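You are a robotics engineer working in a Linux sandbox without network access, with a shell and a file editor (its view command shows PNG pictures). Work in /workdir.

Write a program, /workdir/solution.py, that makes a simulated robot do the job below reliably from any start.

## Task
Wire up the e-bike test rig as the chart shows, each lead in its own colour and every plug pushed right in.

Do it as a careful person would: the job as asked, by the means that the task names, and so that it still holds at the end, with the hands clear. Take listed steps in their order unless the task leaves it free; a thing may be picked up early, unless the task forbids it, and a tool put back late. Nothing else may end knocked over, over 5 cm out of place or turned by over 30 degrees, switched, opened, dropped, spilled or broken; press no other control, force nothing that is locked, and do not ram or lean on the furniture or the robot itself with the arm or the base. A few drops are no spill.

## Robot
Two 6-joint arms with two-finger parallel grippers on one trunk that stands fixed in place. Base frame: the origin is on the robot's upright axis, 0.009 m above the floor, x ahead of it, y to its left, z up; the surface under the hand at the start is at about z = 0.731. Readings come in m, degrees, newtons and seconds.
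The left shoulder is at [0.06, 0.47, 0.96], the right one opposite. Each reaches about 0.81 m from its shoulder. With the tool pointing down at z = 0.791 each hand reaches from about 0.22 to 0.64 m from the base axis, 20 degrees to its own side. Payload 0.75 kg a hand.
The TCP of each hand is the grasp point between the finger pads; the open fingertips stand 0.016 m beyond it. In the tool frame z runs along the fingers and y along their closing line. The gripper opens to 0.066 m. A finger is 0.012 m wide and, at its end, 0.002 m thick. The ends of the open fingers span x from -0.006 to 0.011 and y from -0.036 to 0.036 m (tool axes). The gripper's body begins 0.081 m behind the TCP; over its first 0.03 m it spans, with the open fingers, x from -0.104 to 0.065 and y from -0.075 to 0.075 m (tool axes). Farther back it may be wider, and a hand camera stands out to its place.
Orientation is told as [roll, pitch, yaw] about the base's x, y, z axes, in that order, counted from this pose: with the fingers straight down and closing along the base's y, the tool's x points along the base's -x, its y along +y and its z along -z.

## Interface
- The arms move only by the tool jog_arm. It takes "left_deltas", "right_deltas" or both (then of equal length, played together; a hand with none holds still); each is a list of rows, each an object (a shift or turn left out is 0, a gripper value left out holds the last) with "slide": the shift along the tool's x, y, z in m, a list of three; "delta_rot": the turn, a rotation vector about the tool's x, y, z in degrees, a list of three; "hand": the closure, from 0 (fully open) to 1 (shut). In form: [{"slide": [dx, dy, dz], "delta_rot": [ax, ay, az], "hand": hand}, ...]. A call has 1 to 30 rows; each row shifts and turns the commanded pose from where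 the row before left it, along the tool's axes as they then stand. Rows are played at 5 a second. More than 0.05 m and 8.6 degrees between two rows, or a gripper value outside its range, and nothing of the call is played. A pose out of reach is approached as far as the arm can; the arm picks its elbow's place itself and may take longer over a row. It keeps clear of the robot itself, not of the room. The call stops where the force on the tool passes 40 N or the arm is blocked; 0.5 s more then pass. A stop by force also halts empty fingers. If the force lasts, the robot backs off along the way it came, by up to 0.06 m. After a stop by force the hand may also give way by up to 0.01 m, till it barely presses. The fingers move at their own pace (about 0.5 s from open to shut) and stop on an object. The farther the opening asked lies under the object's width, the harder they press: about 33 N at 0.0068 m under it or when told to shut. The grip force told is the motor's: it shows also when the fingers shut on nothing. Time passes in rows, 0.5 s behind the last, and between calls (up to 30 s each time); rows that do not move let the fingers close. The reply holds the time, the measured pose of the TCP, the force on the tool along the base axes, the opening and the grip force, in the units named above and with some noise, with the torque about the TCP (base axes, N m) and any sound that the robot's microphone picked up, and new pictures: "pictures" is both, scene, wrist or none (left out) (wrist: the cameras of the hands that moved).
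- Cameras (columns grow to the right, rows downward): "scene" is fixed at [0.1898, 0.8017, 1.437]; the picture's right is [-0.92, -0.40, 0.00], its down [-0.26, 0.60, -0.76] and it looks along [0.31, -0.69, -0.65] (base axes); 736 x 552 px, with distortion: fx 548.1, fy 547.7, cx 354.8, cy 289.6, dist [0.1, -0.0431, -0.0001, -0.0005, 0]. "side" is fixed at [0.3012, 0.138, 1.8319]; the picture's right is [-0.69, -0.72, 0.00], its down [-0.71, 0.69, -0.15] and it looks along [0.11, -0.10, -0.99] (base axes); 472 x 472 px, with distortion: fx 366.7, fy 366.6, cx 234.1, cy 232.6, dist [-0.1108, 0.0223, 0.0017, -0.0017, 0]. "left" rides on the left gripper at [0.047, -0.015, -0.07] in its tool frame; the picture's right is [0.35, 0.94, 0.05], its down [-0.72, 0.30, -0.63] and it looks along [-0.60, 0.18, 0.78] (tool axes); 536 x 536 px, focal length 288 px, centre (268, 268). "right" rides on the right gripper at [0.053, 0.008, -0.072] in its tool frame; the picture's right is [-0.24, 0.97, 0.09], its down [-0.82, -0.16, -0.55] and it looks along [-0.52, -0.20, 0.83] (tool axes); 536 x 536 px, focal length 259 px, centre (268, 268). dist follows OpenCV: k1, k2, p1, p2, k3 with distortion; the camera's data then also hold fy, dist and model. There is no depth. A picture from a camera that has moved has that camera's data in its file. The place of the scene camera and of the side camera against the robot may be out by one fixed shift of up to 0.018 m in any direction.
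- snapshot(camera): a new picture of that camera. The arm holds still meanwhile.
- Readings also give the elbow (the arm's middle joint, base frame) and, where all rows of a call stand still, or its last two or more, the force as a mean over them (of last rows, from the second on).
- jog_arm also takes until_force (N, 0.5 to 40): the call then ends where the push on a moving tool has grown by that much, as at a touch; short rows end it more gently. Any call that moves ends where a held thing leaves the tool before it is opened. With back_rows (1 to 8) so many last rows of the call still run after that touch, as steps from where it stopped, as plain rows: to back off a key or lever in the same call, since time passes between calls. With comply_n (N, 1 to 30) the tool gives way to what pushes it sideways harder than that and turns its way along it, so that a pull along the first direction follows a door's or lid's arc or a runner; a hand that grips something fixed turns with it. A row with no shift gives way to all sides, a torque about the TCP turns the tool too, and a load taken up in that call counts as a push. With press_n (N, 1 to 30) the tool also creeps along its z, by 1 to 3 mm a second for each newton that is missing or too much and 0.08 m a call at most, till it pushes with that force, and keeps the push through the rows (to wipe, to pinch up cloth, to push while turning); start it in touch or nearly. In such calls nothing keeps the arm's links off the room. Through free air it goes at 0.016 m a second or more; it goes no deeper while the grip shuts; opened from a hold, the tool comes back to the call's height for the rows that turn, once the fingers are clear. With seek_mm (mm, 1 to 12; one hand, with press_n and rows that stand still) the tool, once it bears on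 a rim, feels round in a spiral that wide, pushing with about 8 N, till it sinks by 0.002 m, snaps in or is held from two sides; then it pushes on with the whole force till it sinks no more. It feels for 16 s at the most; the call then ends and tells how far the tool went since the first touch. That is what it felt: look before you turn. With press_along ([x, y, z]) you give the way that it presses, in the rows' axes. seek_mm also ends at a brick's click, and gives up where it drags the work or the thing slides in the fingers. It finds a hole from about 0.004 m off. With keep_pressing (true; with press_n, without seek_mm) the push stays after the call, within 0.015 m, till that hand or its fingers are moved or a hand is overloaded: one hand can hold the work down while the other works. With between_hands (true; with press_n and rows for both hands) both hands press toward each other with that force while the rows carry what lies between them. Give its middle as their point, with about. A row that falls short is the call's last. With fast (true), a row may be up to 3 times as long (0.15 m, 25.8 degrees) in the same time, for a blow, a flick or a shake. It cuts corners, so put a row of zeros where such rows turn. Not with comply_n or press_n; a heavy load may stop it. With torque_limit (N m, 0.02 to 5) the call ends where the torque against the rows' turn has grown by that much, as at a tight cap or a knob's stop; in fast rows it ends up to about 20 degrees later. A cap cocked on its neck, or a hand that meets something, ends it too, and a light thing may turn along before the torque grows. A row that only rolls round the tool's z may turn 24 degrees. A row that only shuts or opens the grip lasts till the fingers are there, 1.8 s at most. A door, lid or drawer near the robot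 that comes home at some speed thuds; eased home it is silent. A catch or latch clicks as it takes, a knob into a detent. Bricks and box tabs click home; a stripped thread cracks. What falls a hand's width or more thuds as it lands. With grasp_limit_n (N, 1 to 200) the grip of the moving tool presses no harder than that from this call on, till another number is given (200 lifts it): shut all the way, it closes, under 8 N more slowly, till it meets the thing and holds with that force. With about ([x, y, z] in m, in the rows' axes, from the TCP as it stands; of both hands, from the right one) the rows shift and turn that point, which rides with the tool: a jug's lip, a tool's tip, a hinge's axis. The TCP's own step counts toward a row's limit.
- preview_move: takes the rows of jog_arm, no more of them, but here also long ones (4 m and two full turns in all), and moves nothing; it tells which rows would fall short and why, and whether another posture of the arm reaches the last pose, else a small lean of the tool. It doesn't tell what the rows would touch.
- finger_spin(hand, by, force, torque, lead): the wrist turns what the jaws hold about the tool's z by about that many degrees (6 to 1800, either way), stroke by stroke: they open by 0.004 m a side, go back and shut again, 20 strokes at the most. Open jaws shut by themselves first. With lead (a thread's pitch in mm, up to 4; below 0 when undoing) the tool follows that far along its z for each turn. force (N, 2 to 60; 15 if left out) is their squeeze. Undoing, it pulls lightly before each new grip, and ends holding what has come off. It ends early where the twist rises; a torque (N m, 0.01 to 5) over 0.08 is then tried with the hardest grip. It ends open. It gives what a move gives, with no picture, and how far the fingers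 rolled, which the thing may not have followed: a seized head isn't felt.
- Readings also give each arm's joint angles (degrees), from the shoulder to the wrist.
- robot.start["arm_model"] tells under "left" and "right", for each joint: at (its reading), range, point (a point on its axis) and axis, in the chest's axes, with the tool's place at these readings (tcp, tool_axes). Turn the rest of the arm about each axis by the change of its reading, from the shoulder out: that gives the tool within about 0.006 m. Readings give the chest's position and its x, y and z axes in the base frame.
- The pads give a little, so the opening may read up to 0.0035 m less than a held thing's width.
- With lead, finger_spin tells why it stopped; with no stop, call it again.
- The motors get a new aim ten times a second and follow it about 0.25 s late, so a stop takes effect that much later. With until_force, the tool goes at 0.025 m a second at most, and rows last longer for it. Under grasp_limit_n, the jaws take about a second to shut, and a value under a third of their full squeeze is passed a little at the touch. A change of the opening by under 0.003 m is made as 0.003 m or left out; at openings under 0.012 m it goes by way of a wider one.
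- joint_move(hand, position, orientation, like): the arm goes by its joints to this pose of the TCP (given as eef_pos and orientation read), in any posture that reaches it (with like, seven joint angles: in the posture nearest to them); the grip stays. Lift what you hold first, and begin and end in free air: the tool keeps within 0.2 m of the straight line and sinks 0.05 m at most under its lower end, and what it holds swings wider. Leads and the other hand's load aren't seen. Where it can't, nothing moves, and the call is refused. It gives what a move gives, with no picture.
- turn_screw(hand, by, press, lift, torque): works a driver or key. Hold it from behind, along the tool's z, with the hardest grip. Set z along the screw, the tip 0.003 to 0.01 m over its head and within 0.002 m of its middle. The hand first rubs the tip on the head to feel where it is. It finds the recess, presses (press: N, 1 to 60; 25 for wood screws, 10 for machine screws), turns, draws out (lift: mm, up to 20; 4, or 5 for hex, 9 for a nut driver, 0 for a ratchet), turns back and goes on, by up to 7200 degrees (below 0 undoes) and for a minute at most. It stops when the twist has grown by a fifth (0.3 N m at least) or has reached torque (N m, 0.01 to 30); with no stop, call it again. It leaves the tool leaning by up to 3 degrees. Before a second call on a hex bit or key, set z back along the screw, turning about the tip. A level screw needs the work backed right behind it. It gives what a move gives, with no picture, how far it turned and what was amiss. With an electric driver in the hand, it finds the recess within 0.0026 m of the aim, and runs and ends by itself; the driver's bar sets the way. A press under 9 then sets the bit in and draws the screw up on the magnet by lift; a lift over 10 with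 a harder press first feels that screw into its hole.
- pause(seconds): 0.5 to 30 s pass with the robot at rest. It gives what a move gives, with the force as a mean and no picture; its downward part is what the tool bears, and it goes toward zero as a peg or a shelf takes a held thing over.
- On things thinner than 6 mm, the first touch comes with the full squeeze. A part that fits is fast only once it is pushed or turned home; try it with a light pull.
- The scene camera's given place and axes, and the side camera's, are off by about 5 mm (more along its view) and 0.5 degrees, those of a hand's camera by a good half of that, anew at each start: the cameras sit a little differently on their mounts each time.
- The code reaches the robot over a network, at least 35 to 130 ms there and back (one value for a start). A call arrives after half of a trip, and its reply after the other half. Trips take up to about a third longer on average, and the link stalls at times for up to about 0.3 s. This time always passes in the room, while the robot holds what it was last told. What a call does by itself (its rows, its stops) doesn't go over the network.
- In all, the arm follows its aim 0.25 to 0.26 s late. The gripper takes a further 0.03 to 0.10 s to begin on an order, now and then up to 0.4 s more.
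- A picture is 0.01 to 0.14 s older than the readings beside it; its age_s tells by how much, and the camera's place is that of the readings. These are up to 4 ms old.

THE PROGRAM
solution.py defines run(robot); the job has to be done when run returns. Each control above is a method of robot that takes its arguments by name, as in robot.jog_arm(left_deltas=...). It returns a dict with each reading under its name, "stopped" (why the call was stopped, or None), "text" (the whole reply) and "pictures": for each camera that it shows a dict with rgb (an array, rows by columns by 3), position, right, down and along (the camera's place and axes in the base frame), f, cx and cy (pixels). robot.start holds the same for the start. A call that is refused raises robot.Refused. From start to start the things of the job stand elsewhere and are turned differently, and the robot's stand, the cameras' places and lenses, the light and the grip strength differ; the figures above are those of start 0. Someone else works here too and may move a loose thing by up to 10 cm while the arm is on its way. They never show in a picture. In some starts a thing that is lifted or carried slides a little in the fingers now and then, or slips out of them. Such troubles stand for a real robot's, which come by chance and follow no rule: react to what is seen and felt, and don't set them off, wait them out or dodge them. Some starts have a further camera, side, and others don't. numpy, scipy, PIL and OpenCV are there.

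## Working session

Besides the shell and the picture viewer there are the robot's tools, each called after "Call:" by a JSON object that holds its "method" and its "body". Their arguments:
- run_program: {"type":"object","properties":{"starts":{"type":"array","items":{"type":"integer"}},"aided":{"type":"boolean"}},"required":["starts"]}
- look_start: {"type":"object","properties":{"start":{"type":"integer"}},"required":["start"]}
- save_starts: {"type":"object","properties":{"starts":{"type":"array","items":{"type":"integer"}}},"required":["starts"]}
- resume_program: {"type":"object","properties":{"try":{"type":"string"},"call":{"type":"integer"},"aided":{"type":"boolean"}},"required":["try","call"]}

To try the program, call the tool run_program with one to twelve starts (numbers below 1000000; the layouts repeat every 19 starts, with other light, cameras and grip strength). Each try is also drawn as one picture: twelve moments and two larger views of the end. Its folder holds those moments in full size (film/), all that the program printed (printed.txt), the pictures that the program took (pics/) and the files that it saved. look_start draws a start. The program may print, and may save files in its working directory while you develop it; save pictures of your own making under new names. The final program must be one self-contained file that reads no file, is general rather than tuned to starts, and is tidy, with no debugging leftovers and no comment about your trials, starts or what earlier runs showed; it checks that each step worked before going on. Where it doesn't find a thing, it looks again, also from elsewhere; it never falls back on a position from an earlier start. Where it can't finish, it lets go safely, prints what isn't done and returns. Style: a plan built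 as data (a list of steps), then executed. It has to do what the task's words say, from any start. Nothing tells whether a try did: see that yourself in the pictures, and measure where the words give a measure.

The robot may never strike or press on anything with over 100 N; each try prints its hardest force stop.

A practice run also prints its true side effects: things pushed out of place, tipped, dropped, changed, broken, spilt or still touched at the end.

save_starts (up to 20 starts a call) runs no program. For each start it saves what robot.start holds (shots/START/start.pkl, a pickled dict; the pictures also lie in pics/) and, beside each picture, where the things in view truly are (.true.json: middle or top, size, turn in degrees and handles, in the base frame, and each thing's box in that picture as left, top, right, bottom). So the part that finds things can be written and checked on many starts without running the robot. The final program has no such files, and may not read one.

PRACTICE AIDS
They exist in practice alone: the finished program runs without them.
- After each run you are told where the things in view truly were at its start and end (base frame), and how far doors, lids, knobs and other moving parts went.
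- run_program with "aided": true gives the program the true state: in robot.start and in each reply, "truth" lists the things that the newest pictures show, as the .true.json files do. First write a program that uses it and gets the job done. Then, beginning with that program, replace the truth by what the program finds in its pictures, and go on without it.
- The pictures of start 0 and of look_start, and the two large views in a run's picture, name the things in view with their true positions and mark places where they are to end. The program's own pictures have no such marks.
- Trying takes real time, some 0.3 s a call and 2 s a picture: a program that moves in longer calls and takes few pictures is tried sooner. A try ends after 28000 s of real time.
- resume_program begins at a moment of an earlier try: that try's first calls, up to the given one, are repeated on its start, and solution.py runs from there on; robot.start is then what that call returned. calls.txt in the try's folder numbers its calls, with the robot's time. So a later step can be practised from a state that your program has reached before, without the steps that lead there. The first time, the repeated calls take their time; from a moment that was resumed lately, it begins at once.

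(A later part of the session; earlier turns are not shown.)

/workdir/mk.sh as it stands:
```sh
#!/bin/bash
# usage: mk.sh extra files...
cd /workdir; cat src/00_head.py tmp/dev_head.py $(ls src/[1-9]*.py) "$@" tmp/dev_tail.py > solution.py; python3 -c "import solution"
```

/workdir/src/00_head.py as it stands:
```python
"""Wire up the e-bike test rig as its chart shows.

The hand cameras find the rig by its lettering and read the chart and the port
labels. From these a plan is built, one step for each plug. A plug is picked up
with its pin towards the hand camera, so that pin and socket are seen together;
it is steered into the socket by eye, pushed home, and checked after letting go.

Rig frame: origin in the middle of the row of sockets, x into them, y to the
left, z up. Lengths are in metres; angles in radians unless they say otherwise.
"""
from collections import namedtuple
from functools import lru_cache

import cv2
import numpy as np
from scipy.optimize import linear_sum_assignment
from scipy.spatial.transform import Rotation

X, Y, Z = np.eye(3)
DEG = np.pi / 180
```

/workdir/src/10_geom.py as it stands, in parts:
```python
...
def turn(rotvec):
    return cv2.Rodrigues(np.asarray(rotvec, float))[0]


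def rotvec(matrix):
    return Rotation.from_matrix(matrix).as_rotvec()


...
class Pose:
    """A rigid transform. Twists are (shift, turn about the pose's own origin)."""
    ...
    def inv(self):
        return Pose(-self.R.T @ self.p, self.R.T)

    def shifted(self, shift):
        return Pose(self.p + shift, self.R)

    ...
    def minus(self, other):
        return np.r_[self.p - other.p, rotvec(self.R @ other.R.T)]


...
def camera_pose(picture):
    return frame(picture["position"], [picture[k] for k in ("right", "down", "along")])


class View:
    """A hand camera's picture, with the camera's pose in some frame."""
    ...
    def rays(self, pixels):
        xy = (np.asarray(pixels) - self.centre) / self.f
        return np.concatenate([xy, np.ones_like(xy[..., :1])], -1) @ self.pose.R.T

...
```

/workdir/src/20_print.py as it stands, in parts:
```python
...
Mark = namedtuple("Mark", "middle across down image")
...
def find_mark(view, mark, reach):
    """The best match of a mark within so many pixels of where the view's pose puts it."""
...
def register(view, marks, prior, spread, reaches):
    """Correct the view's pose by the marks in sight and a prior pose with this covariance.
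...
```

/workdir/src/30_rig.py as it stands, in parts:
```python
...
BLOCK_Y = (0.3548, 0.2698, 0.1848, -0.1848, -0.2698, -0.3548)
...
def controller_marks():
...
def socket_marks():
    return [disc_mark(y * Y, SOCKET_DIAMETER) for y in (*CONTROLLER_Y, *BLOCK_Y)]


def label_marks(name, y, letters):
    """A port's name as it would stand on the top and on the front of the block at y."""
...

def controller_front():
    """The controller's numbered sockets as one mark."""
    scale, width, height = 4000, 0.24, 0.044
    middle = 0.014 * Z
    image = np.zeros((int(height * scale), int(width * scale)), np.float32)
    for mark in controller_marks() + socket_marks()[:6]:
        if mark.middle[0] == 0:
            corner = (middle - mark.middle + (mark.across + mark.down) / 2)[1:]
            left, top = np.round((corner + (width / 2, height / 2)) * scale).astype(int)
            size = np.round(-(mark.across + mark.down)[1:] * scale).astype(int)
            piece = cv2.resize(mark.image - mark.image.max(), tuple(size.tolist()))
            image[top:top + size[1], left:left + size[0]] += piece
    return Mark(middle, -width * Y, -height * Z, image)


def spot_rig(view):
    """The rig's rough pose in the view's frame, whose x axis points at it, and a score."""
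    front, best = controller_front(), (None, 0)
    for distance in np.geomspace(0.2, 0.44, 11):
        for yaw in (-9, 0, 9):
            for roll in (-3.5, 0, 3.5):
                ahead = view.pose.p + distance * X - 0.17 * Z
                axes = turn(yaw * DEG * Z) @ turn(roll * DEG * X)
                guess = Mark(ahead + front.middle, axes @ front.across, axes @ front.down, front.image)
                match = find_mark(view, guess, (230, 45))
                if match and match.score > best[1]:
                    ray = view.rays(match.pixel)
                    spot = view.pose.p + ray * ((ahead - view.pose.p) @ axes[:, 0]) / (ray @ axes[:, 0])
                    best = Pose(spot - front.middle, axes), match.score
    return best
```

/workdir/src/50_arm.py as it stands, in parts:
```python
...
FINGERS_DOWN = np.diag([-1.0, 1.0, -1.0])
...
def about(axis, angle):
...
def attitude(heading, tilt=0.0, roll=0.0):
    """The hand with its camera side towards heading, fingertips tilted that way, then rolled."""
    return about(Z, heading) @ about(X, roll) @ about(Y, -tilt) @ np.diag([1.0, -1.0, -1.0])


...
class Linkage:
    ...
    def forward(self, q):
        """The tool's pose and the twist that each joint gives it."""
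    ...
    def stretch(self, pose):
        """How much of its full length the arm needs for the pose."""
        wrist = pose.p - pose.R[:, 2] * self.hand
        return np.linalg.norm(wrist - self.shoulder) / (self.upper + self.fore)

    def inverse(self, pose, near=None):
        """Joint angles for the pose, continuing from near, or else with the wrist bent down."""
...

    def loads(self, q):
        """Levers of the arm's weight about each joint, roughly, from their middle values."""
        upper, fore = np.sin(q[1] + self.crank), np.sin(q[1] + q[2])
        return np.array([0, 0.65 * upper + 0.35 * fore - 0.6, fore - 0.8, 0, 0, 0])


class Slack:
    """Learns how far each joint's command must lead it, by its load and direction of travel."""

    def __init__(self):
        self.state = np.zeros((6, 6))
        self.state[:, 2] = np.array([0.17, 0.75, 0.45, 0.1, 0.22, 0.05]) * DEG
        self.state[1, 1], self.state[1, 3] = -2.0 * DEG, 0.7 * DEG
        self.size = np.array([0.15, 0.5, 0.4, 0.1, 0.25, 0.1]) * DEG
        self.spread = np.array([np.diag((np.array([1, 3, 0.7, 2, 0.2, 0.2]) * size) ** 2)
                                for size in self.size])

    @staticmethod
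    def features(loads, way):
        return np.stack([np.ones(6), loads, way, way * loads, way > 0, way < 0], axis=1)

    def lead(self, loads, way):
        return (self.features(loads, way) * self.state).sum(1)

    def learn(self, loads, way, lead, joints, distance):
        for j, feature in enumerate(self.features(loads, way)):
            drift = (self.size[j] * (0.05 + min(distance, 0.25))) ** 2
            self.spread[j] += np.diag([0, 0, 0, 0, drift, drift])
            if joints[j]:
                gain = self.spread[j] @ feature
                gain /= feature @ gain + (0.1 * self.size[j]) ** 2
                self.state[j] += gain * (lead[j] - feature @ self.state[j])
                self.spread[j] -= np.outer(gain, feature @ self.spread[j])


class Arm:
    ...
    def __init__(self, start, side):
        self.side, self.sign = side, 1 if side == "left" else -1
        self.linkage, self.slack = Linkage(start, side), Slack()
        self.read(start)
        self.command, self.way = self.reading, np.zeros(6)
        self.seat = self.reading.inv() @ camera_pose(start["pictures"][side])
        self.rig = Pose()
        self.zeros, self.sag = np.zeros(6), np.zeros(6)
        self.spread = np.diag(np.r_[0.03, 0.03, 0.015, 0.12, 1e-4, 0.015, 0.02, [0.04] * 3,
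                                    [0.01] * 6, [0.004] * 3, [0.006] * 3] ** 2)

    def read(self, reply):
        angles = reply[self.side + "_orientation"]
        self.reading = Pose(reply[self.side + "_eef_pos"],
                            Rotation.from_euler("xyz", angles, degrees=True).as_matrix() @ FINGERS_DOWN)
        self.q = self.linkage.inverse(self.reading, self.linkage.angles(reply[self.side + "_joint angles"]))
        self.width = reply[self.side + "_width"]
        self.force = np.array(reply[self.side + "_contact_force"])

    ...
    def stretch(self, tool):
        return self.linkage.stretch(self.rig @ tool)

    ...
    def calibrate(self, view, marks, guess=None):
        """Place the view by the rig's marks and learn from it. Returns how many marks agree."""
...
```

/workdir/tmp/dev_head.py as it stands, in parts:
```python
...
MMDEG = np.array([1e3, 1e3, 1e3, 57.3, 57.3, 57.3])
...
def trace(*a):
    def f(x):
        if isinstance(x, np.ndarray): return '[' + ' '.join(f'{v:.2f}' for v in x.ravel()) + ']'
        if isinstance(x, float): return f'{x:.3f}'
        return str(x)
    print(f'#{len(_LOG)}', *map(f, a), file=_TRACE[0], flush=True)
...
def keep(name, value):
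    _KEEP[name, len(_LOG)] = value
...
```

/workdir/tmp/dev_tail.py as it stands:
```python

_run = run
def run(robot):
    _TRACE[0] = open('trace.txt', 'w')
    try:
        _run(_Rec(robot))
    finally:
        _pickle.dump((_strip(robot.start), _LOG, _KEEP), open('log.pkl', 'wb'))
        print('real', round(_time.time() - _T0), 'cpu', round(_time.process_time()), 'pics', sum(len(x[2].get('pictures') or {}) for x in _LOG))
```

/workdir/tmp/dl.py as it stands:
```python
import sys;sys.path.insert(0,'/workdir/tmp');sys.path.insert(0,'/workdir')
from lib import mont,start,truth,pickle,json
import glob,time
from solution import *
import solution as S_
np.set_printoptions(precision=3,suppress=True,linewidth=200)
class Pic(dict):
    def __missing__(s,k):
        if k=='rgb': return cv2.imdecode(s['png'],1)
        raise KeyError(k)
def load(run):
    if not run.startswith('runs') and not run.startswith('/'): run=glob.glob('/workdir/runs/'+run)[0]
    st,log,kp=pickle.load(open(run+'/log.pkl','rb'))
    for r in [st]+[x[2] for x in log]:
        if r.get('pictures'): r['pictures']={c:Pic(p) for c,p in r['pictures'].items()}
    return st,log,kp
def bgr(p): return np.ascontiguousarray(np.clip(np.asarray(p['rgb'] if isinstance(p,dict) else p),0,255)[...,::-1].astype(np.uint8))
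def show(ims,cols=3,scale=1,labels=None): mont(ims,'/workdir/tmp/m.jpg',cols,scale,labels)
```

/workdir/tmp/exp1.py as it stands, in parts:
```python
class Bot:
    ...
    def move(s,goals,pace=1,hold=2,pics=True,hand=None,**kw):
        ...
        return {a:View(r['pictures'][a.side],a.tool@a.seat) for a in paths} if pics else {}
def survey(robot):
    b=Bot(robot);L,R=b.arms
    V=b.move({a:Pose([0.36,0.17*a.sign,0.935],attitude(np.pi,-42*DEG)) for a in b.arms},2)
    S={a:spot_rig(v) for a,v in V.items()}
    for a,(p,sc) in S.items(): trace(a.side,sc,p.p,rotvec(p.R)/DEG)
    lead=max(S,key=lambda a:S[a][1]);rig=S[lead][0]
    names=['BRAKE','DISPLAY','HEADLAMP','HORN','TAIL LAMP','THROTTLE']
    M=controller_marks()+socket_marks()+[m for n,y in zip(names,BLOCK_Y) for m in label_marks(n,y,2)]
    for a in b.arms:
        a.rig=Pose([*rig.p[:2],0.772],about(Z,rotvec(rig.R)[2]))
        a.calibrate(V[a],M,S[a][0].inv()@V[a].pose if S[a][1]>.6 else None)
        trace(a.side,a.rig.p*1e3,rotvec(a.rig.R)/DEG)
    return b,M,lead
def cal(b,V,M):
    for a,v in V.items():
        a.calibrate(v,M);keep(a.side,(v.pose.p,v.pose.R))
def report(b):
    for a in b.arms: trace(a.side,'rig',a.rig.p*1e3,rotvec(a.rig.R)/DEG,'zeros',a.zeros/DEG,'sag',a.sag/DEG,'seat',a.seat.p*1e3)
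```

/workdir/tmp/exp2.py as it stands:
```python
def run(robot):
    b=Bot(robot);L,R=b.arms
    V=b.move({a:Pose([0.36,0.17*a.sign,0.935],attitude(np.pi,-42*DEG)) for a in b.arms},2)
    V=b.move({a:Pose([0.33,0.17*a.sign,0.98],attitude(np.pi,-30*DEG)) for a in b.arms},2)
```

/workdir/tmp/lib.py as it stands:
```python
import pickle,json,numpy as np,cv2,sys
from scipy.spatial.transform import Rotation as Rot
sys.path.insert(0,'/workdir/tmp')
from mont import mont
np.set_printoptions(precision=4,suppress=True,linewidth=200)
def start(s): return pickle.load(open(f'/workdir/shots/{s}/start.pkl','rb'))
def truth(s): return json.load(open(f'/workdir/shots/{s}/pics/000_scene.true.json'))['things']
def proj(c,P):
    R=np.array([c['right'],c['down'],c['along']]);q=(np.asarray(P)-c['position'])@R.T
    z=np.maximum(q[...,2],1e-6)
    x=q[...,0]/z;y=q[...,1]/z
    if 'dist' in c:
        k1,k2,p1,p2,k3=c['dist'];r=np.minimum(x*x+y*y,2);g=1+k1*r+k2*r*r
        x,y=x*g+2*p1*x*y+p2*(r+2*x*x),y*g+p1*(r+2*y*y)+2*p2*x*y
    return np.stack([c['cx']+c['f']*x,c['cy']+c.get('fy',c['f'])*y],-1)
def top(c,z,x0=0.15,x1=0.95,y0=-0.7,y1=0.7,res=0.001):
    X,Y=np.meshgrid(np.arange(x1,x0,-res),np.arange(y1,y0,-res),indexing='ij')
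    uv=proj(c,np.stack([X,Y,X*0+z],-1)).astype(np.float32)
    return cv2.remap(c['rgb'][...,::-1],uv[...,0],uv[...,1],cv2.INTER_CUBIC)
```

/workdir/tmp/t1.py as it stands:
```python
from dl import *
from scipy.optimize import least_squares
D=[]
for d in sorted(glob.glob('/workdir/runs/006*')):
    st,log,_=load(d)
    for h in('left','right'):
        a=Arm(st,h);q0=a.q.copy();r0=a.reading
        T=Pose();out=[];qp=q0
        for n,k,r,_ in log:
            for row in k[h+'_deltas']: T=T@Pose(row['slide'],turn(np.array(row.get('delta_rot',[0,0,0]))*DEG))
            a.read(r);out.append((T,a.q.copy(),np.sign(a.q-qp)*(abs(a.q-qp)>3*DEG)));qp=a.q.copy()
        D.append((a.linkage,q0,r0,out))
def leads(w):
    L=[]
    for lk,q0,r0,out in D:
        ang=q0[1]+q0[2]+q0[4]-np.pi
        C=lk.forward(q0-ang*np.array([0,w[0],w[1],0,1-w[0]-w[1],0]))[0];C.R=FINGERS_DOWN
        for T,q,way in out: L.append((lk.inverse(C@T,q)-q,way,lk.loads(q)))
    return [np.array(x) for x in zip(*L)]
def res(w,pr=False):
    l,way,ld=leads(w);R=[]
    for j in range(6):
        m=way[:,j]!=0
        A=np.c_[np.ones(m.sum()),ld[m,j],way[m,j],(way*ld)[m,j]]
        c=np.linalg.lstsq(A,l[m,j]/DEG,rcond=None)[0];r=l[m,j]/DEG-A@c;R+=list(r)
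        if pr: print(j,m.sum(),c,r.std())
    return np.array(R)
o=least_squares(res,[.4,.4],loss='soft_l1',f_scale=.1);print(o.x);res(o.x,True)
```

View /workdir/tmp/m.jpg

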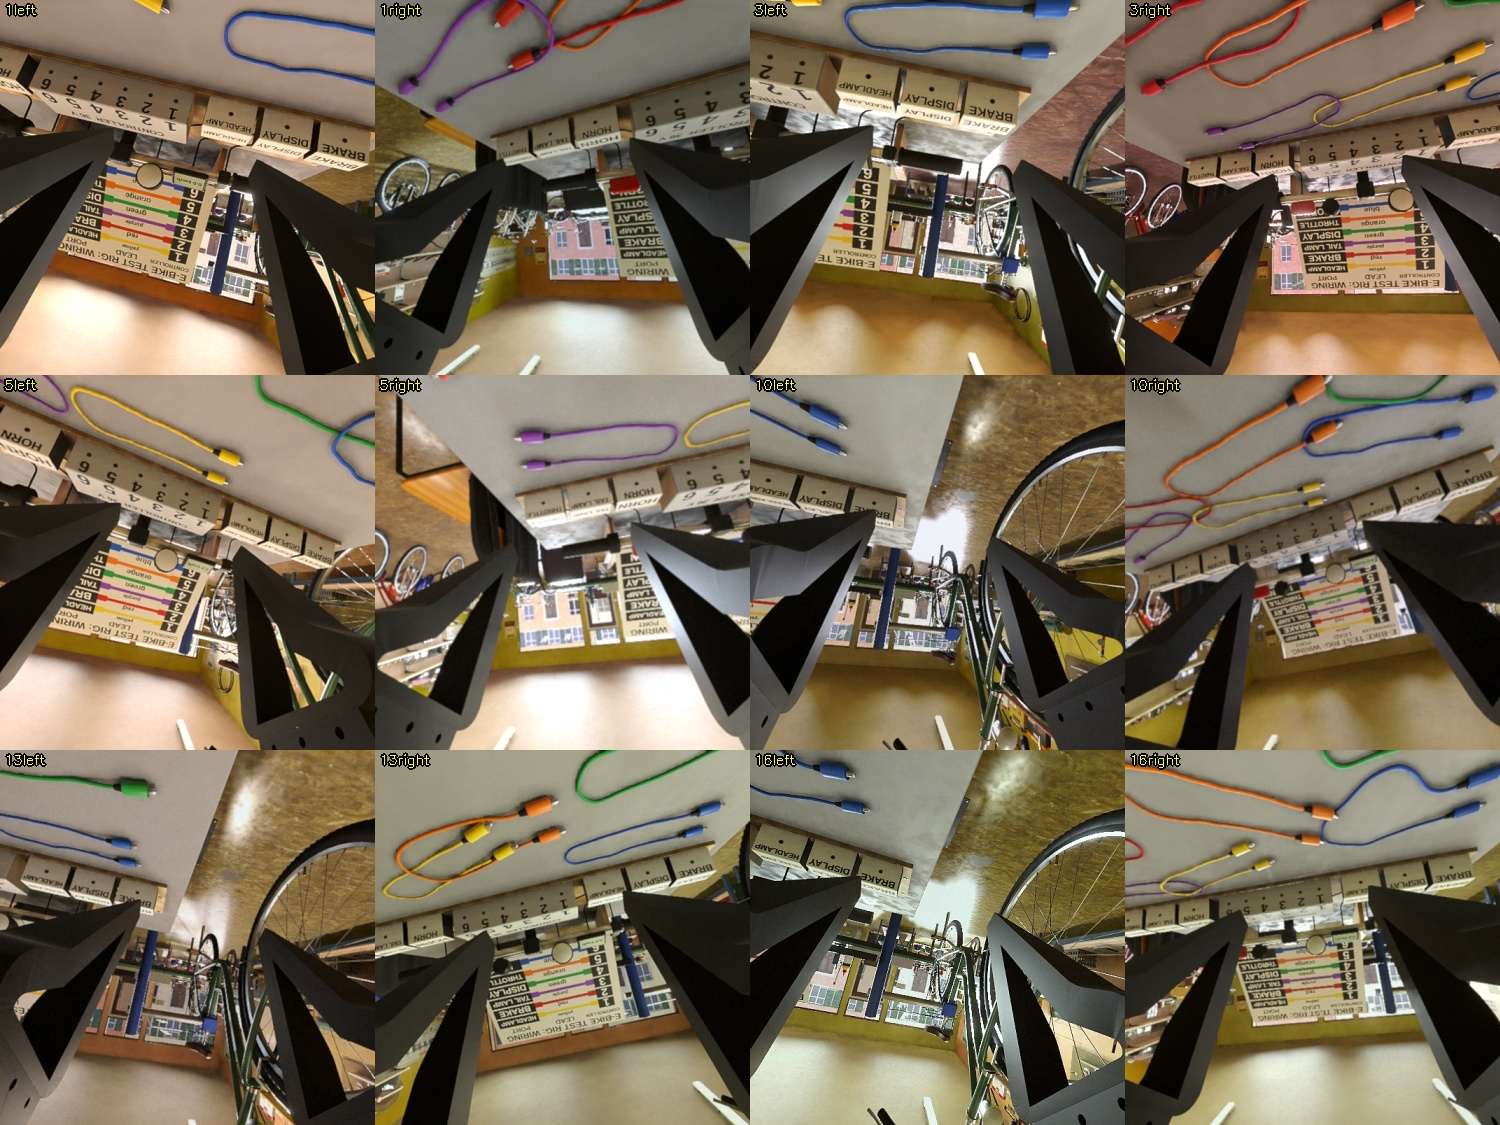

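```bash
cd /workdir/tmp && cat >> t1.py <<'EOF'
sl=Slack()
for lk,q0,r0,out in D:
    txt=[]
    for T,q,way in out:
        C=lk.forward(q+sl.lead(lk.loads(q),way))[0]@T.inv()
        txt.append(np.round((lk.inverse(C,q0)-q0)/DEG,2))
    print(np.round(q0/DEG),*txt,np.round(C.minus(r0)*MMDEG,1))
EOF
python3 t1.py | tail -20; python3 -c "
from dl import *
st,log,_=load('006_start10');print(log[0][2]['text']);print(log[1][2]['text']);print(log[0][1]['left_deltas'])"
```

```text
[-52.  14.  74.   0.  93. -51.] [ 0.26 -0.9   0.12 -0.22 -0.07  0.32] [-0.1   0.4  -0.3   0.11  0.14 -0.14] [ 0.4 -1.1 -1.5  0.3  0.1  0. ]
[51. 10. 85.  0. 86. 51.] [ 0.01 -0.15 -0.14  0.02  0.22  0.08] [ 0.26  0.31 -0.13 -0.02  0.11 -0.04] [-1.1  1.5 -1.6 -0.2  0.2  0.3]
[ 0. -4. 92. -0. 92.  0.] [-0.71 -0.69  0.86  1.87  0.2  -0.43] [-0.19 -1.11  1.7   0.96 -0.52 -0.  ] [-6.1  2.2 -2.4  1.   0.1 -0.2]
[  1. -20. 107.   0.  93.   1.] [ 1.08  0.24  0.15 -1.7  -0.07  0.94] [ 0.93 -0.19  0.8  -0.96 -0.57  0.7 ] [-1.   0.7 -3.3 -1.   0.   0.2]
[-65.  44.  27.  -0. 110. -64.] [ 0.16 -1.17  2.18 -0.27 -1.05 -0.49] [-0.15 -1.36  2.6  -0.18 -1.26 -0.31] [-2.7  1.  -0.2 -0.1  0.1  0.1]
[ 11. -20. 110.   0.  91.  11.] [ 0.29  0.96 -0.49 -1.51  0.41 -0.14] [ 0.12  0.41  0.18 -0.76 -0.41  0.01] [ 1.9 -1.8 -2.8 -0.8  0.   0.1]
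[-64.  42.  31.   0. 108. -64.] [-0.58 -0.47  2.4  -0.3  -1.57 -0.68] [-0.29 -0.78  2.98 -0.43 -2.25 -0.28] [-3.4 -2.5 -7.7 -0.2  0.3 -0.1]
[  8. -11.  86.   0. 106.   8.] [ 1.86  0.54 -0.47 -1.77  0.64  1.32] [ 0.74  0.53 -0.55 -0.87  0.21  0.57] [ 2.   1.1  0.1 -0.9  0.1 -0.1]
[-52.  17.  76.   0.  88. -52.] [ 0.15 -0.51  0.18 -0.14 -0.12 -0.01] [-0.36  0.16  0.35  0.2   0.01 -0.17] [-2.4 -0.3 -3.1  0.5  0.2 -0.2]
[51. 11. 85. -0. 85. 51.] [-0.21 -0.93  0.23  0.28 -0.21 -0.26] [ 0.2   0.19  0.22  0.1  -0.08  0.16] [-1.7  0.8 -2.5 -0.2  0.3  0. ]
[-62.  26.  48.   0. 106. -61.] [ 0.38 -0.71  0.92 -0.17 -0.45  0.  ] [ 0.16  0.15  0.27 -0.05 -0.31  0.23] [ 1.4 -0.2 -2.6  0.1  0.1 -0.1]
[ 37.  -8.  83.  -0. 106.  37.] [ 0.75  1.09 -0.63 -0.54  0.31  0.61] [ 0.36  0.57  0.07 -0.28 -0.04  0.26] [ 0.8  1.9 -3.4 -0.6  0.3  0. ]
[-24.   7.  84.   0.  90. -24.] [-0.31 -0.08  0.12  0.21 -0.05 -0.22] [-0.85 -0.01  0.36  0.74 -0.23 -0.72] [-1.8 -2.8 -1.8  0.7 -0.2 -0.1]
[53. 21. 68. -0. 92. 53.] [-0.09 -0.3   0.86  0.1  -0.47 -0.03] [ 0.28 -0.44  1.68 -0.   -0.77  0.03] [-4.  -1.6 -5.2 -0.4  0.3  0.2]
[-41.  11.  84.  -0.  86. -41.] [ 0.02 -1.03  0.36 -0.02 -0.1   0.03] [-0.44 -0.09  0.63  0.29 -0.5  -0.18] [-2.  -1.1 -2.6  0.2 -0.2 -0.3]
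[54. 24. 64.  0. 93. 53.] [ 0.16  0.56 -0.84  0.04  0.57  0.36] [ 0.64  0.05 -0.55  0.16  0.51  0.67] [-4.6  3.5  2.4  0.1  0.1 -0. ]
[-50.   3.  80.   0.  98. -50.] [-0.04  0.97 -0.72 -0.16  0.48  0.13] [-0.62  0.36  0.13  0.23 -0.15 -0.52] [-1.9 -2.9 -3.   0.4  0.  -0.1]
[51. 14. 80. -0. 87. 51.] [-0.1  -0.63 -0.53  0.29  0.54  0.05] [ 0.27 -0.1   0.65 -0.08 -0.2   0.04] [-2.5 -0.5 -2.6 -0.3  0.2  0.2]
[-54.  26.  59.   0.  96. -54.] [ 0.08 -0.11  0.79 -0.2  -0.44  0.2 ] [-0.13  0.09  0.24  0.07 -0.26 -0.21] [-0.5 -0.7 -2.   0.1 -0.   0.1]
[41.  9. 85.  0. 87. 41.] [ 0.22 -0.23  0.38 -0.32 -0.19  0.27] [ 0.26  0.04  0.53 -0.12 -0.37  0.12] [-1.4  0.6 -3.1 -0.2  0.1  0.1]
time: 1.8
left_eef_pos: [0.3556, 0.1743, 0.9299]
left_orientation: [1.9, -42.1, -1.2]
left_contact_force: [-1.1, 3.2, 0.3]
left_mean force: [-1.95, 1.85, -0.39]
left_wrist_torque: [-0.02, 0.07, 0.0]
left_width: 0.0661
left_finger_force: 0.1
left_joint angles: [61.7, 6.9, 0.0, 118.2, -54.1, 47.7, 96.6]
left_elbow: [0.105, 0.3858, 1.2511]
right_eef_pos: [0.3619, -0.1726, 0.929]
right_orientation: [-1.7, -42.2, 0.9]
right_contact_force: [-0.9, -0.8, 1.1]
right_mean force: [-1.17, -1.32, 0.21]
right_wrist_torque: [-0.04, 0.03, -0.06]
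right_width: 0.0661
right_finger_force: 0.1
right_joint angles: [60.9, 7.7, 0.0, 117.4, -54.3, 47.2, 96.4]
right_elbow: [0.108, -0.3831, 1.2489]
left joints allow a turn about the tool's z of: [270.0, -70.0]
right joints allow a turn about the tool's z of: [80.0, -270.0]
chest position: [-0.0001, -0.0003, 0.9599]
chest axes: [[1.0, 0.0, 0.0], [0.0, 1.0, 0.0], [0.0, 0.0, 1.0]]
time: 3.1
left_eef_pos: [0.328, 0.1686, 0.9796]
left_orientation: [-0.8, -30.7, 0.2]
left_contact_force: [0.2, 1.1, -2.2]
left_mean force: [-0.13, -0.09, -1.92]
left_wrist_torque: [-0.13, -0.05, -0.03]
left_width: 0.0661
left_finger_force: 0.0
left_joint angles: [61.0, 0.5, 0.0, 110.6, -31.8, 56.6, 75.9]
left_elbow: [0.0902, 0.416, 1.2589]
right_eef_pos: [0.3292, -0.1698, 0.9748]
right_orientation: [-0.3, -30.3, 0.4]
right_contact_force: [0.1, -0.1, -2.0]
right_mean force: [0.05, 0.34, -2.08]
right_wrist_torque: [0.12, -0.06, 0.05]
right_width: 0.0661
right_finger_force: 0.1
right_joint angles: [60.7, 1.2, 0.0, 110.6, -31.8, 56.7, 75.4]
right_elbow: [0.0921, -0.413, 1.259]
left joints allow a turn about the tool's z of: [250.0, -100.0]
right joints allow a turn about the tool's z of: [100.0, -250.0]
chest position: [-0.0001, -0.0003, 0.9599]
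chest axes: [[1.0, 0.0, 0.0], [0.0, 1.0, 0.0], [0.0, 0.0, 1.0]]
[{'slide': [0.009531397799689756, -0.07543343964851784, 0.036411618767739906], 'delta_rot': [-0.13709216650172684, -10.590052085252447, 0.12782137514320527]}, {'slide': [0.014652660337220125, -0.0730076975620878, 0.03835183294347788], 'delta_rot': [-0.6042757185116842, -9.38999988128783, 0.19151897026140863]}, {'slide': [0.020290453285219168, -0.07655320655842329, 0.028973308336112336], 'delta_rot': [-0.20338741740288493, -11.189407400828173, 0.15404384978069363]}, {'slide': [0.01965522324859237, -0.07833935655662294, 0.020705047794744802], 'delta_rot': [0.1460312829672016, -11.50905097388304, -0.42964217040863145]}, {'slide': [0, 0, 0]}, {'slide': [0, 0, 0]}]
```

```bash
cd /workdir && python3 - <<'EOF'
s=open('src/30_rig.py').read()
i=s.index('def controller_front')
s=s[:i]+'''def controller_front():
    """The controller's numbered sockets as one mark."""
    scale, width, height = 4000, 0.236, 0.042
    middle = 0.0135 * Z
    image = np.zeros((int(height * scale), int(width * scale)), np.float32)
    for mark in controller_marks() + socket_marks()[:6]:
        if mark.middle[0] == 0:
            corner = (middle - mark.middle + (mark.across + mark.down) / 2)[1:]
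            left, top = np.round((corner + (width / 2, height / 2)) * scale).astype(int)
            size = np.round(-(mark.across + mark.down)[1:] * scale).astype(int)
            piece = cv2.resize(mark.image - mark.image.max(), tuple(size.tolist()))
            image[top:top + size[1], left:left + size[0]] += piece
    return Mark(middle, -width * Y, -height * Z, cv2.GaussianBlur(image, (0, 0), 4))


def spot_rig(view):
    """The rig's pose in the base frame, in which the view is given, and how many marks agree."""
    front, camera, guesses = controller_front(), view.pose, []
    plain = view.grey
    paper = cv2.morphologyEx(plain, cv2.MORPH_CLOSE, np.ones((9, 9), np.uint8))
    view.grey = cv2.GaussianBlur((plain + 10) / (paper + 10), (0, 0), 0.8)
    for distance, yaw, roll in product(np.geomspace(0.2, 0.5, 14), (-8, 0, 8), (-3, 0, 3)):
        ahead = camera.p + distance * X - 0.2 * Z
        axes = turn(yaw * DEG * Z) @ turn(roll * DEG * X)
        match = find_mark(view, Mark(ahead, axes @ front.across, axes @ front.down, front.image), (230, 60))
        if match:
            ray = view.rays(match.pixel)
            spot = camera.p + ray * ((ahead - camera.p) @ axes[:, 0]) / (ray @ axes[:, 0])
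            guesses.append((match.score, Pose(spot - front.middle, axes)))
    view.grey, best = plain, (None, 0)
    for _, rig in sorted(guesses, key=lambda guess: -guess[0])[:8]:
        view.pose = rig.inv() @ camera
        agree, _ = register(view, controller_marks() + socket_marks(), view.pose,
                            np.diag([0.04, 0.04, 0.04, 0.07, 0.07, 0.15]) ** 2, (8, 8, 4, 2))
        if agree > best[1]:
            best = camera @ view.pose.inv(), agree
    view.pose = camera
    return best
'''
open('src/30_rig.py','w').write(s)
s=open('src/00_head.py').read().replace("from functools import lru_cache\n","from functools import lru_cache\nfrom itertools import product\n")
open('src/00_head.py','w').write(s)
EOF
./mk.sh tmp/exp1.py tmp/exp2.py; cd tmp; cat > t2.py <<'EOF'
from dl import *
for d in sorted(glob.glob('/workdir/runs/006*')):
    st,log,_=load(d);out=[]
    for i in(0,1):
      for h in('left','right'):
        p=log[i][2]['pictures'][h];t=time.time()
        rig,n=spot_rig(View(p,camera_pose(p)))
        out.append(f"{n:2d} {np.round(rig.p*1e3).astype(int) if rig else ''} {np.round(rotvec(rig.R)/DEG).astype(int) if rig else ''}")
    print(d[-7:],*out,round(time.time()-t,1),sep=' | ')
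EOF
python3 t2.py
```

```text
_start1 | 28 [565  52 756] [5 0 7] | 18 [552  37 781] [-1 -2  9] | 25 [552  49 749] [5 2 6] | 18 [558  31 781] [-1 -2  8] | 2.3
start10 |  3 [583  44 799] [1 0 1] | 23 [ 617 -251  783] [1 0 2] |  0   | 21 [ 616 -251  782] [1 0 2] | 2.1
start13 |  3 [633  21 801] [-1  0 -3] | 21 [ 635 -293  779] [-1  1 -4] |  0   | 19 [ 630 -290  773] [-1  1 -4] | 2.1
start16 |  3 [606  36 773] [ 2  0 -1] | 19 [ 632 -279  786] [ 0 -1 -2] |  0   | 19 [ 632 -278  785] [ 0  0 -1] | 2.1
_start2 | 28 [532  64 764] [ 1  0 -8] |  4 [500 -46 790] [-4  0 -7] | 24 [532  62 766] [ 1  0 -9] | 21 [540  78 773] [-2 -3 -4] | 2.2
_start3 |  3 [543 -71 761] [-1  0  2] | 21 [ 590 -127  778] [-1 -1  1] | 16 [ 545 -114  772] [-1  1  3] | 25 [ 584 -133  769] [-2  0  1] | 2.1
_start4 | 29 [528 149 770] [ 0  0 -2] |  0   | 28 [531 149 773] [ 0 -1 -1] |  3 [537 -17 785] [-1  0  0] | 2.0
_start5 | 28 [567 121 775] [ 0 -1 -3] | 12 [572 118 757] [-1  2 -2] | 24 [572 125 777] [ 0 -1 -2] | 16 [561 122 754] [-1  2 -1] | 2.2
_start6 | 29 [571 102 752] [-2  2  3] | 15 [577  96 774] [-1 -2  2] | 23 [567  95 753] [-2  2  3] | 15 [584  87 772] [-2 -2  1] | 2.2
_start7 | 28 [536  17 769] [1 1 3] | 11 [510  36 791] [ 0 -2  6] | 24 [529  13 766] [0 2 2] | 11 [529  29 800] [ 0 -4  5] | 2.3
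```

```bash
cd /workdir && python3 - <<'EOF'
s=open('src/50_arm.py').read()
old=s[s.index('    def loads(self, q):'):s.index('class Slack')]
new='''    def loads(self, q):
        """The torque of the arm's weight about each joint, roughly, less its usual value."""
        tool, J = self.forward(q)
        hand = J[2] - np.cross(J[3:].T, tool.R[:, 2])[:, 2] * (self.hand - 0.09)
        upper, fore = np.sin(q[1] + self.crank), np.sin(q[1] + q[2])
        return np.array([0, 3.8 * upper + 1.3 * fore - 7, 1.3 * fore - 3.5, 0, 0, 0]) - 7.5 * hand


'''
s=s.replace(old,new)
s=s.replace('''        self.state[1, 1], self.state[1, 3] = -2.0 * DEG, 0.7 * DEG
''','')
s=s.replace("np.array([1, 3, 0.7, 2, 0.2, 0.2])","np.array([1, 1, 0.7, 0.3, 0.2, 0.2])").replace("[0.01] * 6, [0.004]","1e-4, 0.001, 0.002, 0.01, 0.01, 1e-4, [0.004]")
open('src/50_arm.py','w').write(s)
s=open('tmp/exp1.py').read()
old=s[s.index('def survey'):s.index('def cal(')]
new='''def at(a,p,R):
    p=np.array(p,float)
    while a.stretch(Pose(p,R))>0.96: p[1]+=0.01*a.sign
    return Pose(p,R)
def survey(robot):
    b=Bot(robot);L,R=b.arms
    names=['BRAKE','DISPLAY','HEADLAMP','HORN','TAIL LAMP','THROTTLE']
    M=controller_marks()+socket_marks()+[m for n,y in zip(names,BLOCK_Y) for m in label_marks(n,y,2)]
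    for a in b.arms: a.rig=Pose([.57,0,.772])
    lost=list(b.arms)
    for k in range(3):
        V=b.move({a:Pose([-0.21,0.15*a.sign,0.165],attitude(np.pi,-42*DEG)) for a in b.arms},2)
        for a in list(lost):
            rig,n=spot_rig(View(V[a].picture,camera_pose(V[a].picture)))
            trace('spot',a.side,n)
            if n>=14:
                lost.remove(a)
                for o in lost+[a]: o.rig=Pose([*rig.p[:2],0.772],about(Z,rotvec(rig.R)[2]))
                a.calibrate(V[a],M,rig.inv()@camera_pose(V[a].picture));keep(a.side,(V[a].pose.p,V[a].pose.R))
        if not lost: break
    return b,M
'''
s=s.replace(old,new)
open('tmp/exp1.py','w').write(s)
EOF
cat > tmp/exp1b.py <<'EOF'
def run(robot):
    b,M=survey(robot);L,R=b.arms
    cal(b,b.move({a:at(a,[-0.24,0.17*a.sign,0.23],attitude(np.pi,-8*DEG)) for a in b.arms},2),M)
    a=L if L.rig.p[1]>0 else R;o=R if a is L else L
    cal(b,b.move({a:at(a,[-0.02,0,0.33],attitude(np.pi,-55*DEG)),o:at(o,[-0.1,0.33*o.sign,0.1],attitude(np.pi,-30*DEG))},2),M)
    cal(b,b.move({a:at(a,[-0.1,0.2*a.sign,0.12],attitude(np.pi,-20*DEG)) for a in b.arms},2),M)
    cal(b,b.move({a:at(a,[-0.15,0.28*a.sign,0.08],attitude(a.sign*np.pi/2,25*DEG)) for a in b.arms},2),M)
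    cal(b,b.move({a:at(a,[-0.15,0.2*a.sign,0.06],attitude(a.sign*np.pi/2,28*DEG)) for a in b.arms},2,hand=.5),M)
    for x,y,z in[(-.12,.27,.08),(-.07,.27,.04),(-.05,.27,.02),(-.04,.27,.012),(-.07,.355,.03),(-.04,.355,.012),(-.07,.185,.03),(-.04,.185,.012),(-.1,.25,.1)]:
        cal(b,b.move({a:at(a,[x,y*a.sign,z],attitude(0,28*DEG)) for a in b.arms},1),M)
    report(b)
    for a in b.arms:
        g=a.reading.shifted([0,0,0.03]);e=Rotation.from_matrix(g.R@FINGERS_DOWN).as_euler('xyz',degrees=True)
        r=robot.joint_move(hand=a.side,position=g.p.tolist(),orientation=e.tolist());a.read(r)
        trace('jm',r['time'],a.reading.minus(g)*MMDEG)
        for d in(0,-.02,.02,.02,-.02):
            r=robot.jog_arm(**{a.side+'_deltas':[{'slide':(g.R.T@Z*d).tolist()},{'slide':[0,0,0]}]});a.read(r)
            trace('jog',d,a.reading.minus(g)*MMDEG)
EOF
./mk.sh tmp/exp1.py tmp/exp1b.py
```

```text
(no output)
```

Call:
{"method": "run_program", "body": {"starts": [1,3,10,13]}}

```text
start 1: the program ran to its end; ended at 42 s after 27 calls; force stops 0; side effects: none; picture: runs/007_start1/film.png
truly, at the start (base frame, m): yellow lead middle [0.378, -0.033, 0.747]; yellow plug middle [0.386, 0.088, 0.745], turned -12.0 degrees; yellow plug middle [0.433, 0.078, 0.745], turned -12.0 degrees; red lead middle [0.409, -0.111, 0.742]; red plug middle [0.4, -0.226, 0.745], turned -161.0 degrees; red plug middle [0.451, -0.236, 0.745], turned -170.0 degrees; purple lead middle [0.434, -0.277, 0.744]; purple plug middle [0.443, -0.4, 0.745], turned 16.0 degrees; purple plug middle [0.49, -0.388, 0.745], turned 15.0 degrees; green lead middle [0.322, 0.267, 0.741]; green plug middle [0.249, 0.369, 0.745], turned 26.0 degrees; green plug middle [0.293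, 0.389, 0.745], turned 25.0 degrees; orange lead middle [0.405, -0.114, 0.742]; orange plug middle [0.326, -0.012, 0.745], turned 25.0 degrees; orange plug middle [0.372, 0.003, 0.745], turned -155.0 degrees; blue lead middle [0.431, 0.253, 0.741]
truly, at the end (base frame, m): yellow lead middle [0.378, -0.033, 0.747]; yellow plug middle [0.386, 0.088, 0.745], turned -12.0 degrees; yellow plug middle [0.433, 0.078, 0.745], turned -12.0 degrees; red lead middle [0.409, -0.111, 0.742]; red plug middle [0.4, -0.226, 0.745], turned -161.0 degrees; red plug middle [0.451, -0.236, 0.745], turned -170.0 degrees; purple lead middle [0.434, -0.277, 0.744]; purple plug middle [0.443, -0.4, 0.745], turned 16.0 degrees; purple plug middle [0.49, -0.388, 0.745], turned 15.0 degrees; green lead middle [0.322, 0.267, 0.741]; green plug middle [0.249, 0.369, 0.745], turned 26.0 degrees; green plug middle [0.293, 0.389, 0.745], turned 25.0 degrees; orange lead middle [0.405, -0.114, 0.742]; orange plug middle [0.326, -0.012, 0.745], turned 25.0 degrees; orange plug middle [0.372, 0.003, 0.745], turned -155.0 degrees; blue lead middle [0.431, 0.253, 0.741]
real 51 cpu 7 pics 30

start 3: the program ran to its end; ended at 48 s after 28 calls; force stops 0; side effects: none; picture: runs/007_start3/film.png
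truly, at the start (base frame, m): yellow lead middle [0.509, -0.092, 0.739]; yellow plug middle [0.446, 0.017, 0.743], turned 24.0 degrees; yellow plug middle [0.492, 0.03, 0.743], turned -161.0 degrees; red lead middle [0.376, -0.261, 0.74]; red plug middle [0.374, -0.387, 0.743], turned 13.0 degrees; red plug middle [0.418, -0.377, 0.743], turned -99.0 degrees; purple lead middle [0.524, -0.224, 0.741]; purple plug middle [0.519, -0.36, 0.743], turned -178.0 degrees; purple plug middle [0.577, -0.327, 0.743], turned -172.0 degrees; green lead middle [0.375, 0.045, 0.739]; green plug middle [0.362, 0.17, 0.743], turned -2.0 degrees; green plug middle [0.409, 0.166, 0.743], turned -4.0 degrees; orange lead middle [0.4, -0.206, 0.74]; orange plug middle [0.347, -0.093, 0.743], turned -91.0 degrees; orange plug middle [0.393, -0.081, 0.743], turned -166.0 degrees; blue lead middle [0.493, 0.153, 0.739]
truly, at the end (base frame, m): yellow lead middle [0.509, -0.092, 0.739]; yellow plug middle [0.446, 0.017, 0.743], turned 24.0 degrees; yellow plug middle [0.492, 0.03, 0.743], turned -161.0 degrees; red lead middle [0.376, -0.261, 0.74]; red plug middle [0.374, -0.387, 0.743], turned 13.0 degrees; red plug middle [0.418, -0.377, 0.743], turned -99.0 degrees; purple lead middle [0.524, -0.224, 0.741]; purple plug middle [0.519, -0.36, 0.743], turned -178.0 degrees; purple plug middle [0.577, -0.327, 0.743], turned -172.0 degrees; green lead middle [0.375, 0.045, 0.739]; green plug middle [0.362, 0.17, 0.743], turned -2.0 degrees; green plug middle [0.409, 0.166, 0.743], turned -4.0 degrees; orange lead middle [0.4, -0.206, 0.74]; orange plug middle [0.347, -0.093, 0.743], turned -91.0 degrees; orange plug middle [0.393, -0.081, 0.743], turned -166.0 degrees; blue lead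 middle [0.493, 0.153, 0.739]
no route right 0.6570258140253327 [  1.53460181  27.18756242 109.80226947   5.36133302  19.81082807
 174.52218874]
no route right 0.7052058665372806 [  1.79744426  33.54703129 102.2556182    4.53908849  20.97058224
 175.5764692 ]
real 57 cpu 10 pics 30

start 10: the program crashed; ended at 8 s after 2 calls; force stops 0; side effects: none; picture: runs/007_start10/film.png
truly, at the start (base frame, m): yellow lead middle [0.543, -0.28, 0.754]; yellow plug middle [0.537, -0.159, 0.755], turned -6.0 degrees; yellow plug middle [0.583, -0.159, 0.755], turned -8.0 degrees; red lead middle [0.482, -0.411, 0.754]; red plug middle [0.423, -0.529, 0.756], turned 159.0 degrees; red plug middle [0.469, -0.526, 0.756], turned -56.0 degrees; purple lead middle [0.534, -0.464, 0.752]; purple plug middle [0.546, -0.591, 0.756], turned 15.0 degrees; purple plug middle [0.59, -0.573, 0.756], turned 16.0 degrees; green lead middle [0.391, -0.048, 0.752]; green plug middle [0.361, 0.058, 0.756], turned -167.0 degrees; green plug middle [0.408, 0.069, 0.756], turned 13.0 degrees; orange lead middle [0.447, -0.251, 0.752]; orange plug middle [0.401, -0.135, 0.756], turned 36.0 degrees; orange plug middle [0.448, -0.126, 0.756], turned -170.0 degrees; blue lead middle [0.473, -0.063, 0.752]
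truly, at the end (base frame, m): yellow lead middle [0.543, -0.28, 0.754]; yellow plug middle [0.537, -0.159, 0.755], turned -6.0 degrees; yellow plug middle [0.583, -0.159, 0.755], turned -8.0 degrees; red lead middle [0.482, -0.411, 0.754]; red plug middle [0.423, -0.529, 0.756], turned 159.0 degrees; red plug middle [0.469, -0.526, 0.756], turned -56.0 degrees; purple lead middle [0.534, -0.464, 0.752]; purple plug middle [0.546, -0.591, 0.756], turned 15.0 degrees; purple plug middle [0.59, -0.573, 0.756], turned 16.0 degrees; green lead middle [0.391, -0.048, 0.752]; green plug middle [0.361, 0.058, 0.756], turned -167.0 degrees; green plug middle [0.408, 0.069, 0.756], turned 13.0 degrees; orange lead middle [0.447, -0.251, 0.752]; orange plug middle [0.401, -0.135, 0.756], turned 36.0 degrees; orange plug middle [0.448, -0.126, 0.756], turned -170.0 degrees; blue lead middle [0.473, -0.063, 0.752]
no route left 1.0419784161542724 [-70.37006394  67.2213565   11.30993247  39.68701619  87.09783774
 -69.27789356]
real 15 cpu 5 pics 3
Traceback (most recent call last):
  File "solution.py", line 675, in run
    _run(_Rec(robot))
    ~~~~^^^^^^^^^^^^^
  File "solution.py", line 653, in run
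    b,M=survey(robot);L,R=b.arms
        ~~~~~~^^^^^^^
  File "solution.py", line 639, in survey
    rig,n=spot_rig(View(V[a].picture,camera_pose(V[a].picture)))
                        ~^^^
KeyError: <<run_path>.Arm object at 0x7f9c60c90d70>

start 13: the program crashed; ended at 8 s after 2 calls; force stops 0; side effects: none; picture: runs/007_start13/film.png
truly, at the start (base frame, m): yellow lead middle [0.532, -0.351, 0.752]; yellow plug middle [0.471, -0.242, 0.756], turned 19.0 degrees; yellow plug middle [0.517, -0.227, 0.756], turned 28.0 degrees; red lead middle [0.422, -0.444, 0.752]; red plug middle [0.397, -0.566, 0.756], turned 0.0 degrees; red plug middle [0.444, -0.567, 0.756], turned 180.0 degrees; purple lead middle [0.4, -0.515, 0.757]; purple plug middle [0.423, -0.635, 0.756], turned -6.0 degrees; purple plug middle [0.491, -0.595, 0.756], turned -143.0 degrees; green lead middle [0.445, -0.026, 0.752]; green plug middle [0.4, 0.091, 0.756], turned 12.0 degrees; green plug middle [0.447, 0.099, 0.756], turned 10.0 degrees; orange lead middle [0.5, -0.281, 0.754]; orange plug middle [0.462, -0.163, 0.756], turned 4.0 degrees; orange plug middle [0.51, -0.16, 0.756], turned -176.0 degrees; blue lead middle [0.576, -0.053, 0.752]
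truly, at the end (base frame, m): yellow lead middle [0.532, -0.351, 0.752]; yellow plug middle [0.471, -0.242, 0.756], turned 19.0 degrees; yellow plug middle [0.517, -0.227, 0.756], turned 28.0 degrees; red lead middle [0.422, -0.444, 0.752]; red plug middle [0.397, -0.566, 0.756], turned 0.0 degrees; red plug middle [0.444, -0.567, 0.756], turned 180.0 degrees; purple lead middle [0.4, -0.515, 0.757]; purple plug middle [0.423, -0.635, 0.756], turned -6.0 degrees; purple plug middle [0.491, -0.595, 0.756], turned -143.0 degrees; green lead middle [0.445, -0.026, 0.752]; green plug middle [0.4, 0.091, 0.756], turned 12.0 degrees; green plug middle [0.447, 0.099, 0.756], turned 10.0 degrees; orange lead middle [0.5, -0.281, 0.754]; orange plug middle [0.462, -0.163, 0.756], turned 4.0 degrees; orange plug middle [0.51, -0.16, 0.756], turned -176.0 degrees; blue lead middle [0.576, -0.053, 0.752]
no route left 1.070470384411361 [-67.58576485  67.54874381  11.30993247  37.21556094  81.30116017
 -62.47973905]
real 14 cpu 5 pics 3
Traceback (most recent call last):
  File "solution.py", line 675, in run
    _run(_Rec(robot))
    ~~~~^^^^^^^^^^^^^
  File "solution.py", line 653, in run
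    b,M=survey(robot);L,R=b.arms
        ~~~~~~^^^^^^^
  File "solution.py", line 639, in survey
    rig,n=spot_rig(View(V[a].picture,camera_pose(V[a].picture)))
                        ~^^^
KeyError: <<run_path>.Arm object at 0x7f96222a4d70>
```

```bash
cd /workdir; grep -v slack runs/007_start13/trace.txt | cut -c1-200
```

```text
#1 t 2.100 rows 6
#1 spot left 3
#1 spot right 21
#1 cal right 36 [-3.30 -1.58 -12.17 0.67 -1.24 -0.05]
#2 t 8.200 rows 5
```

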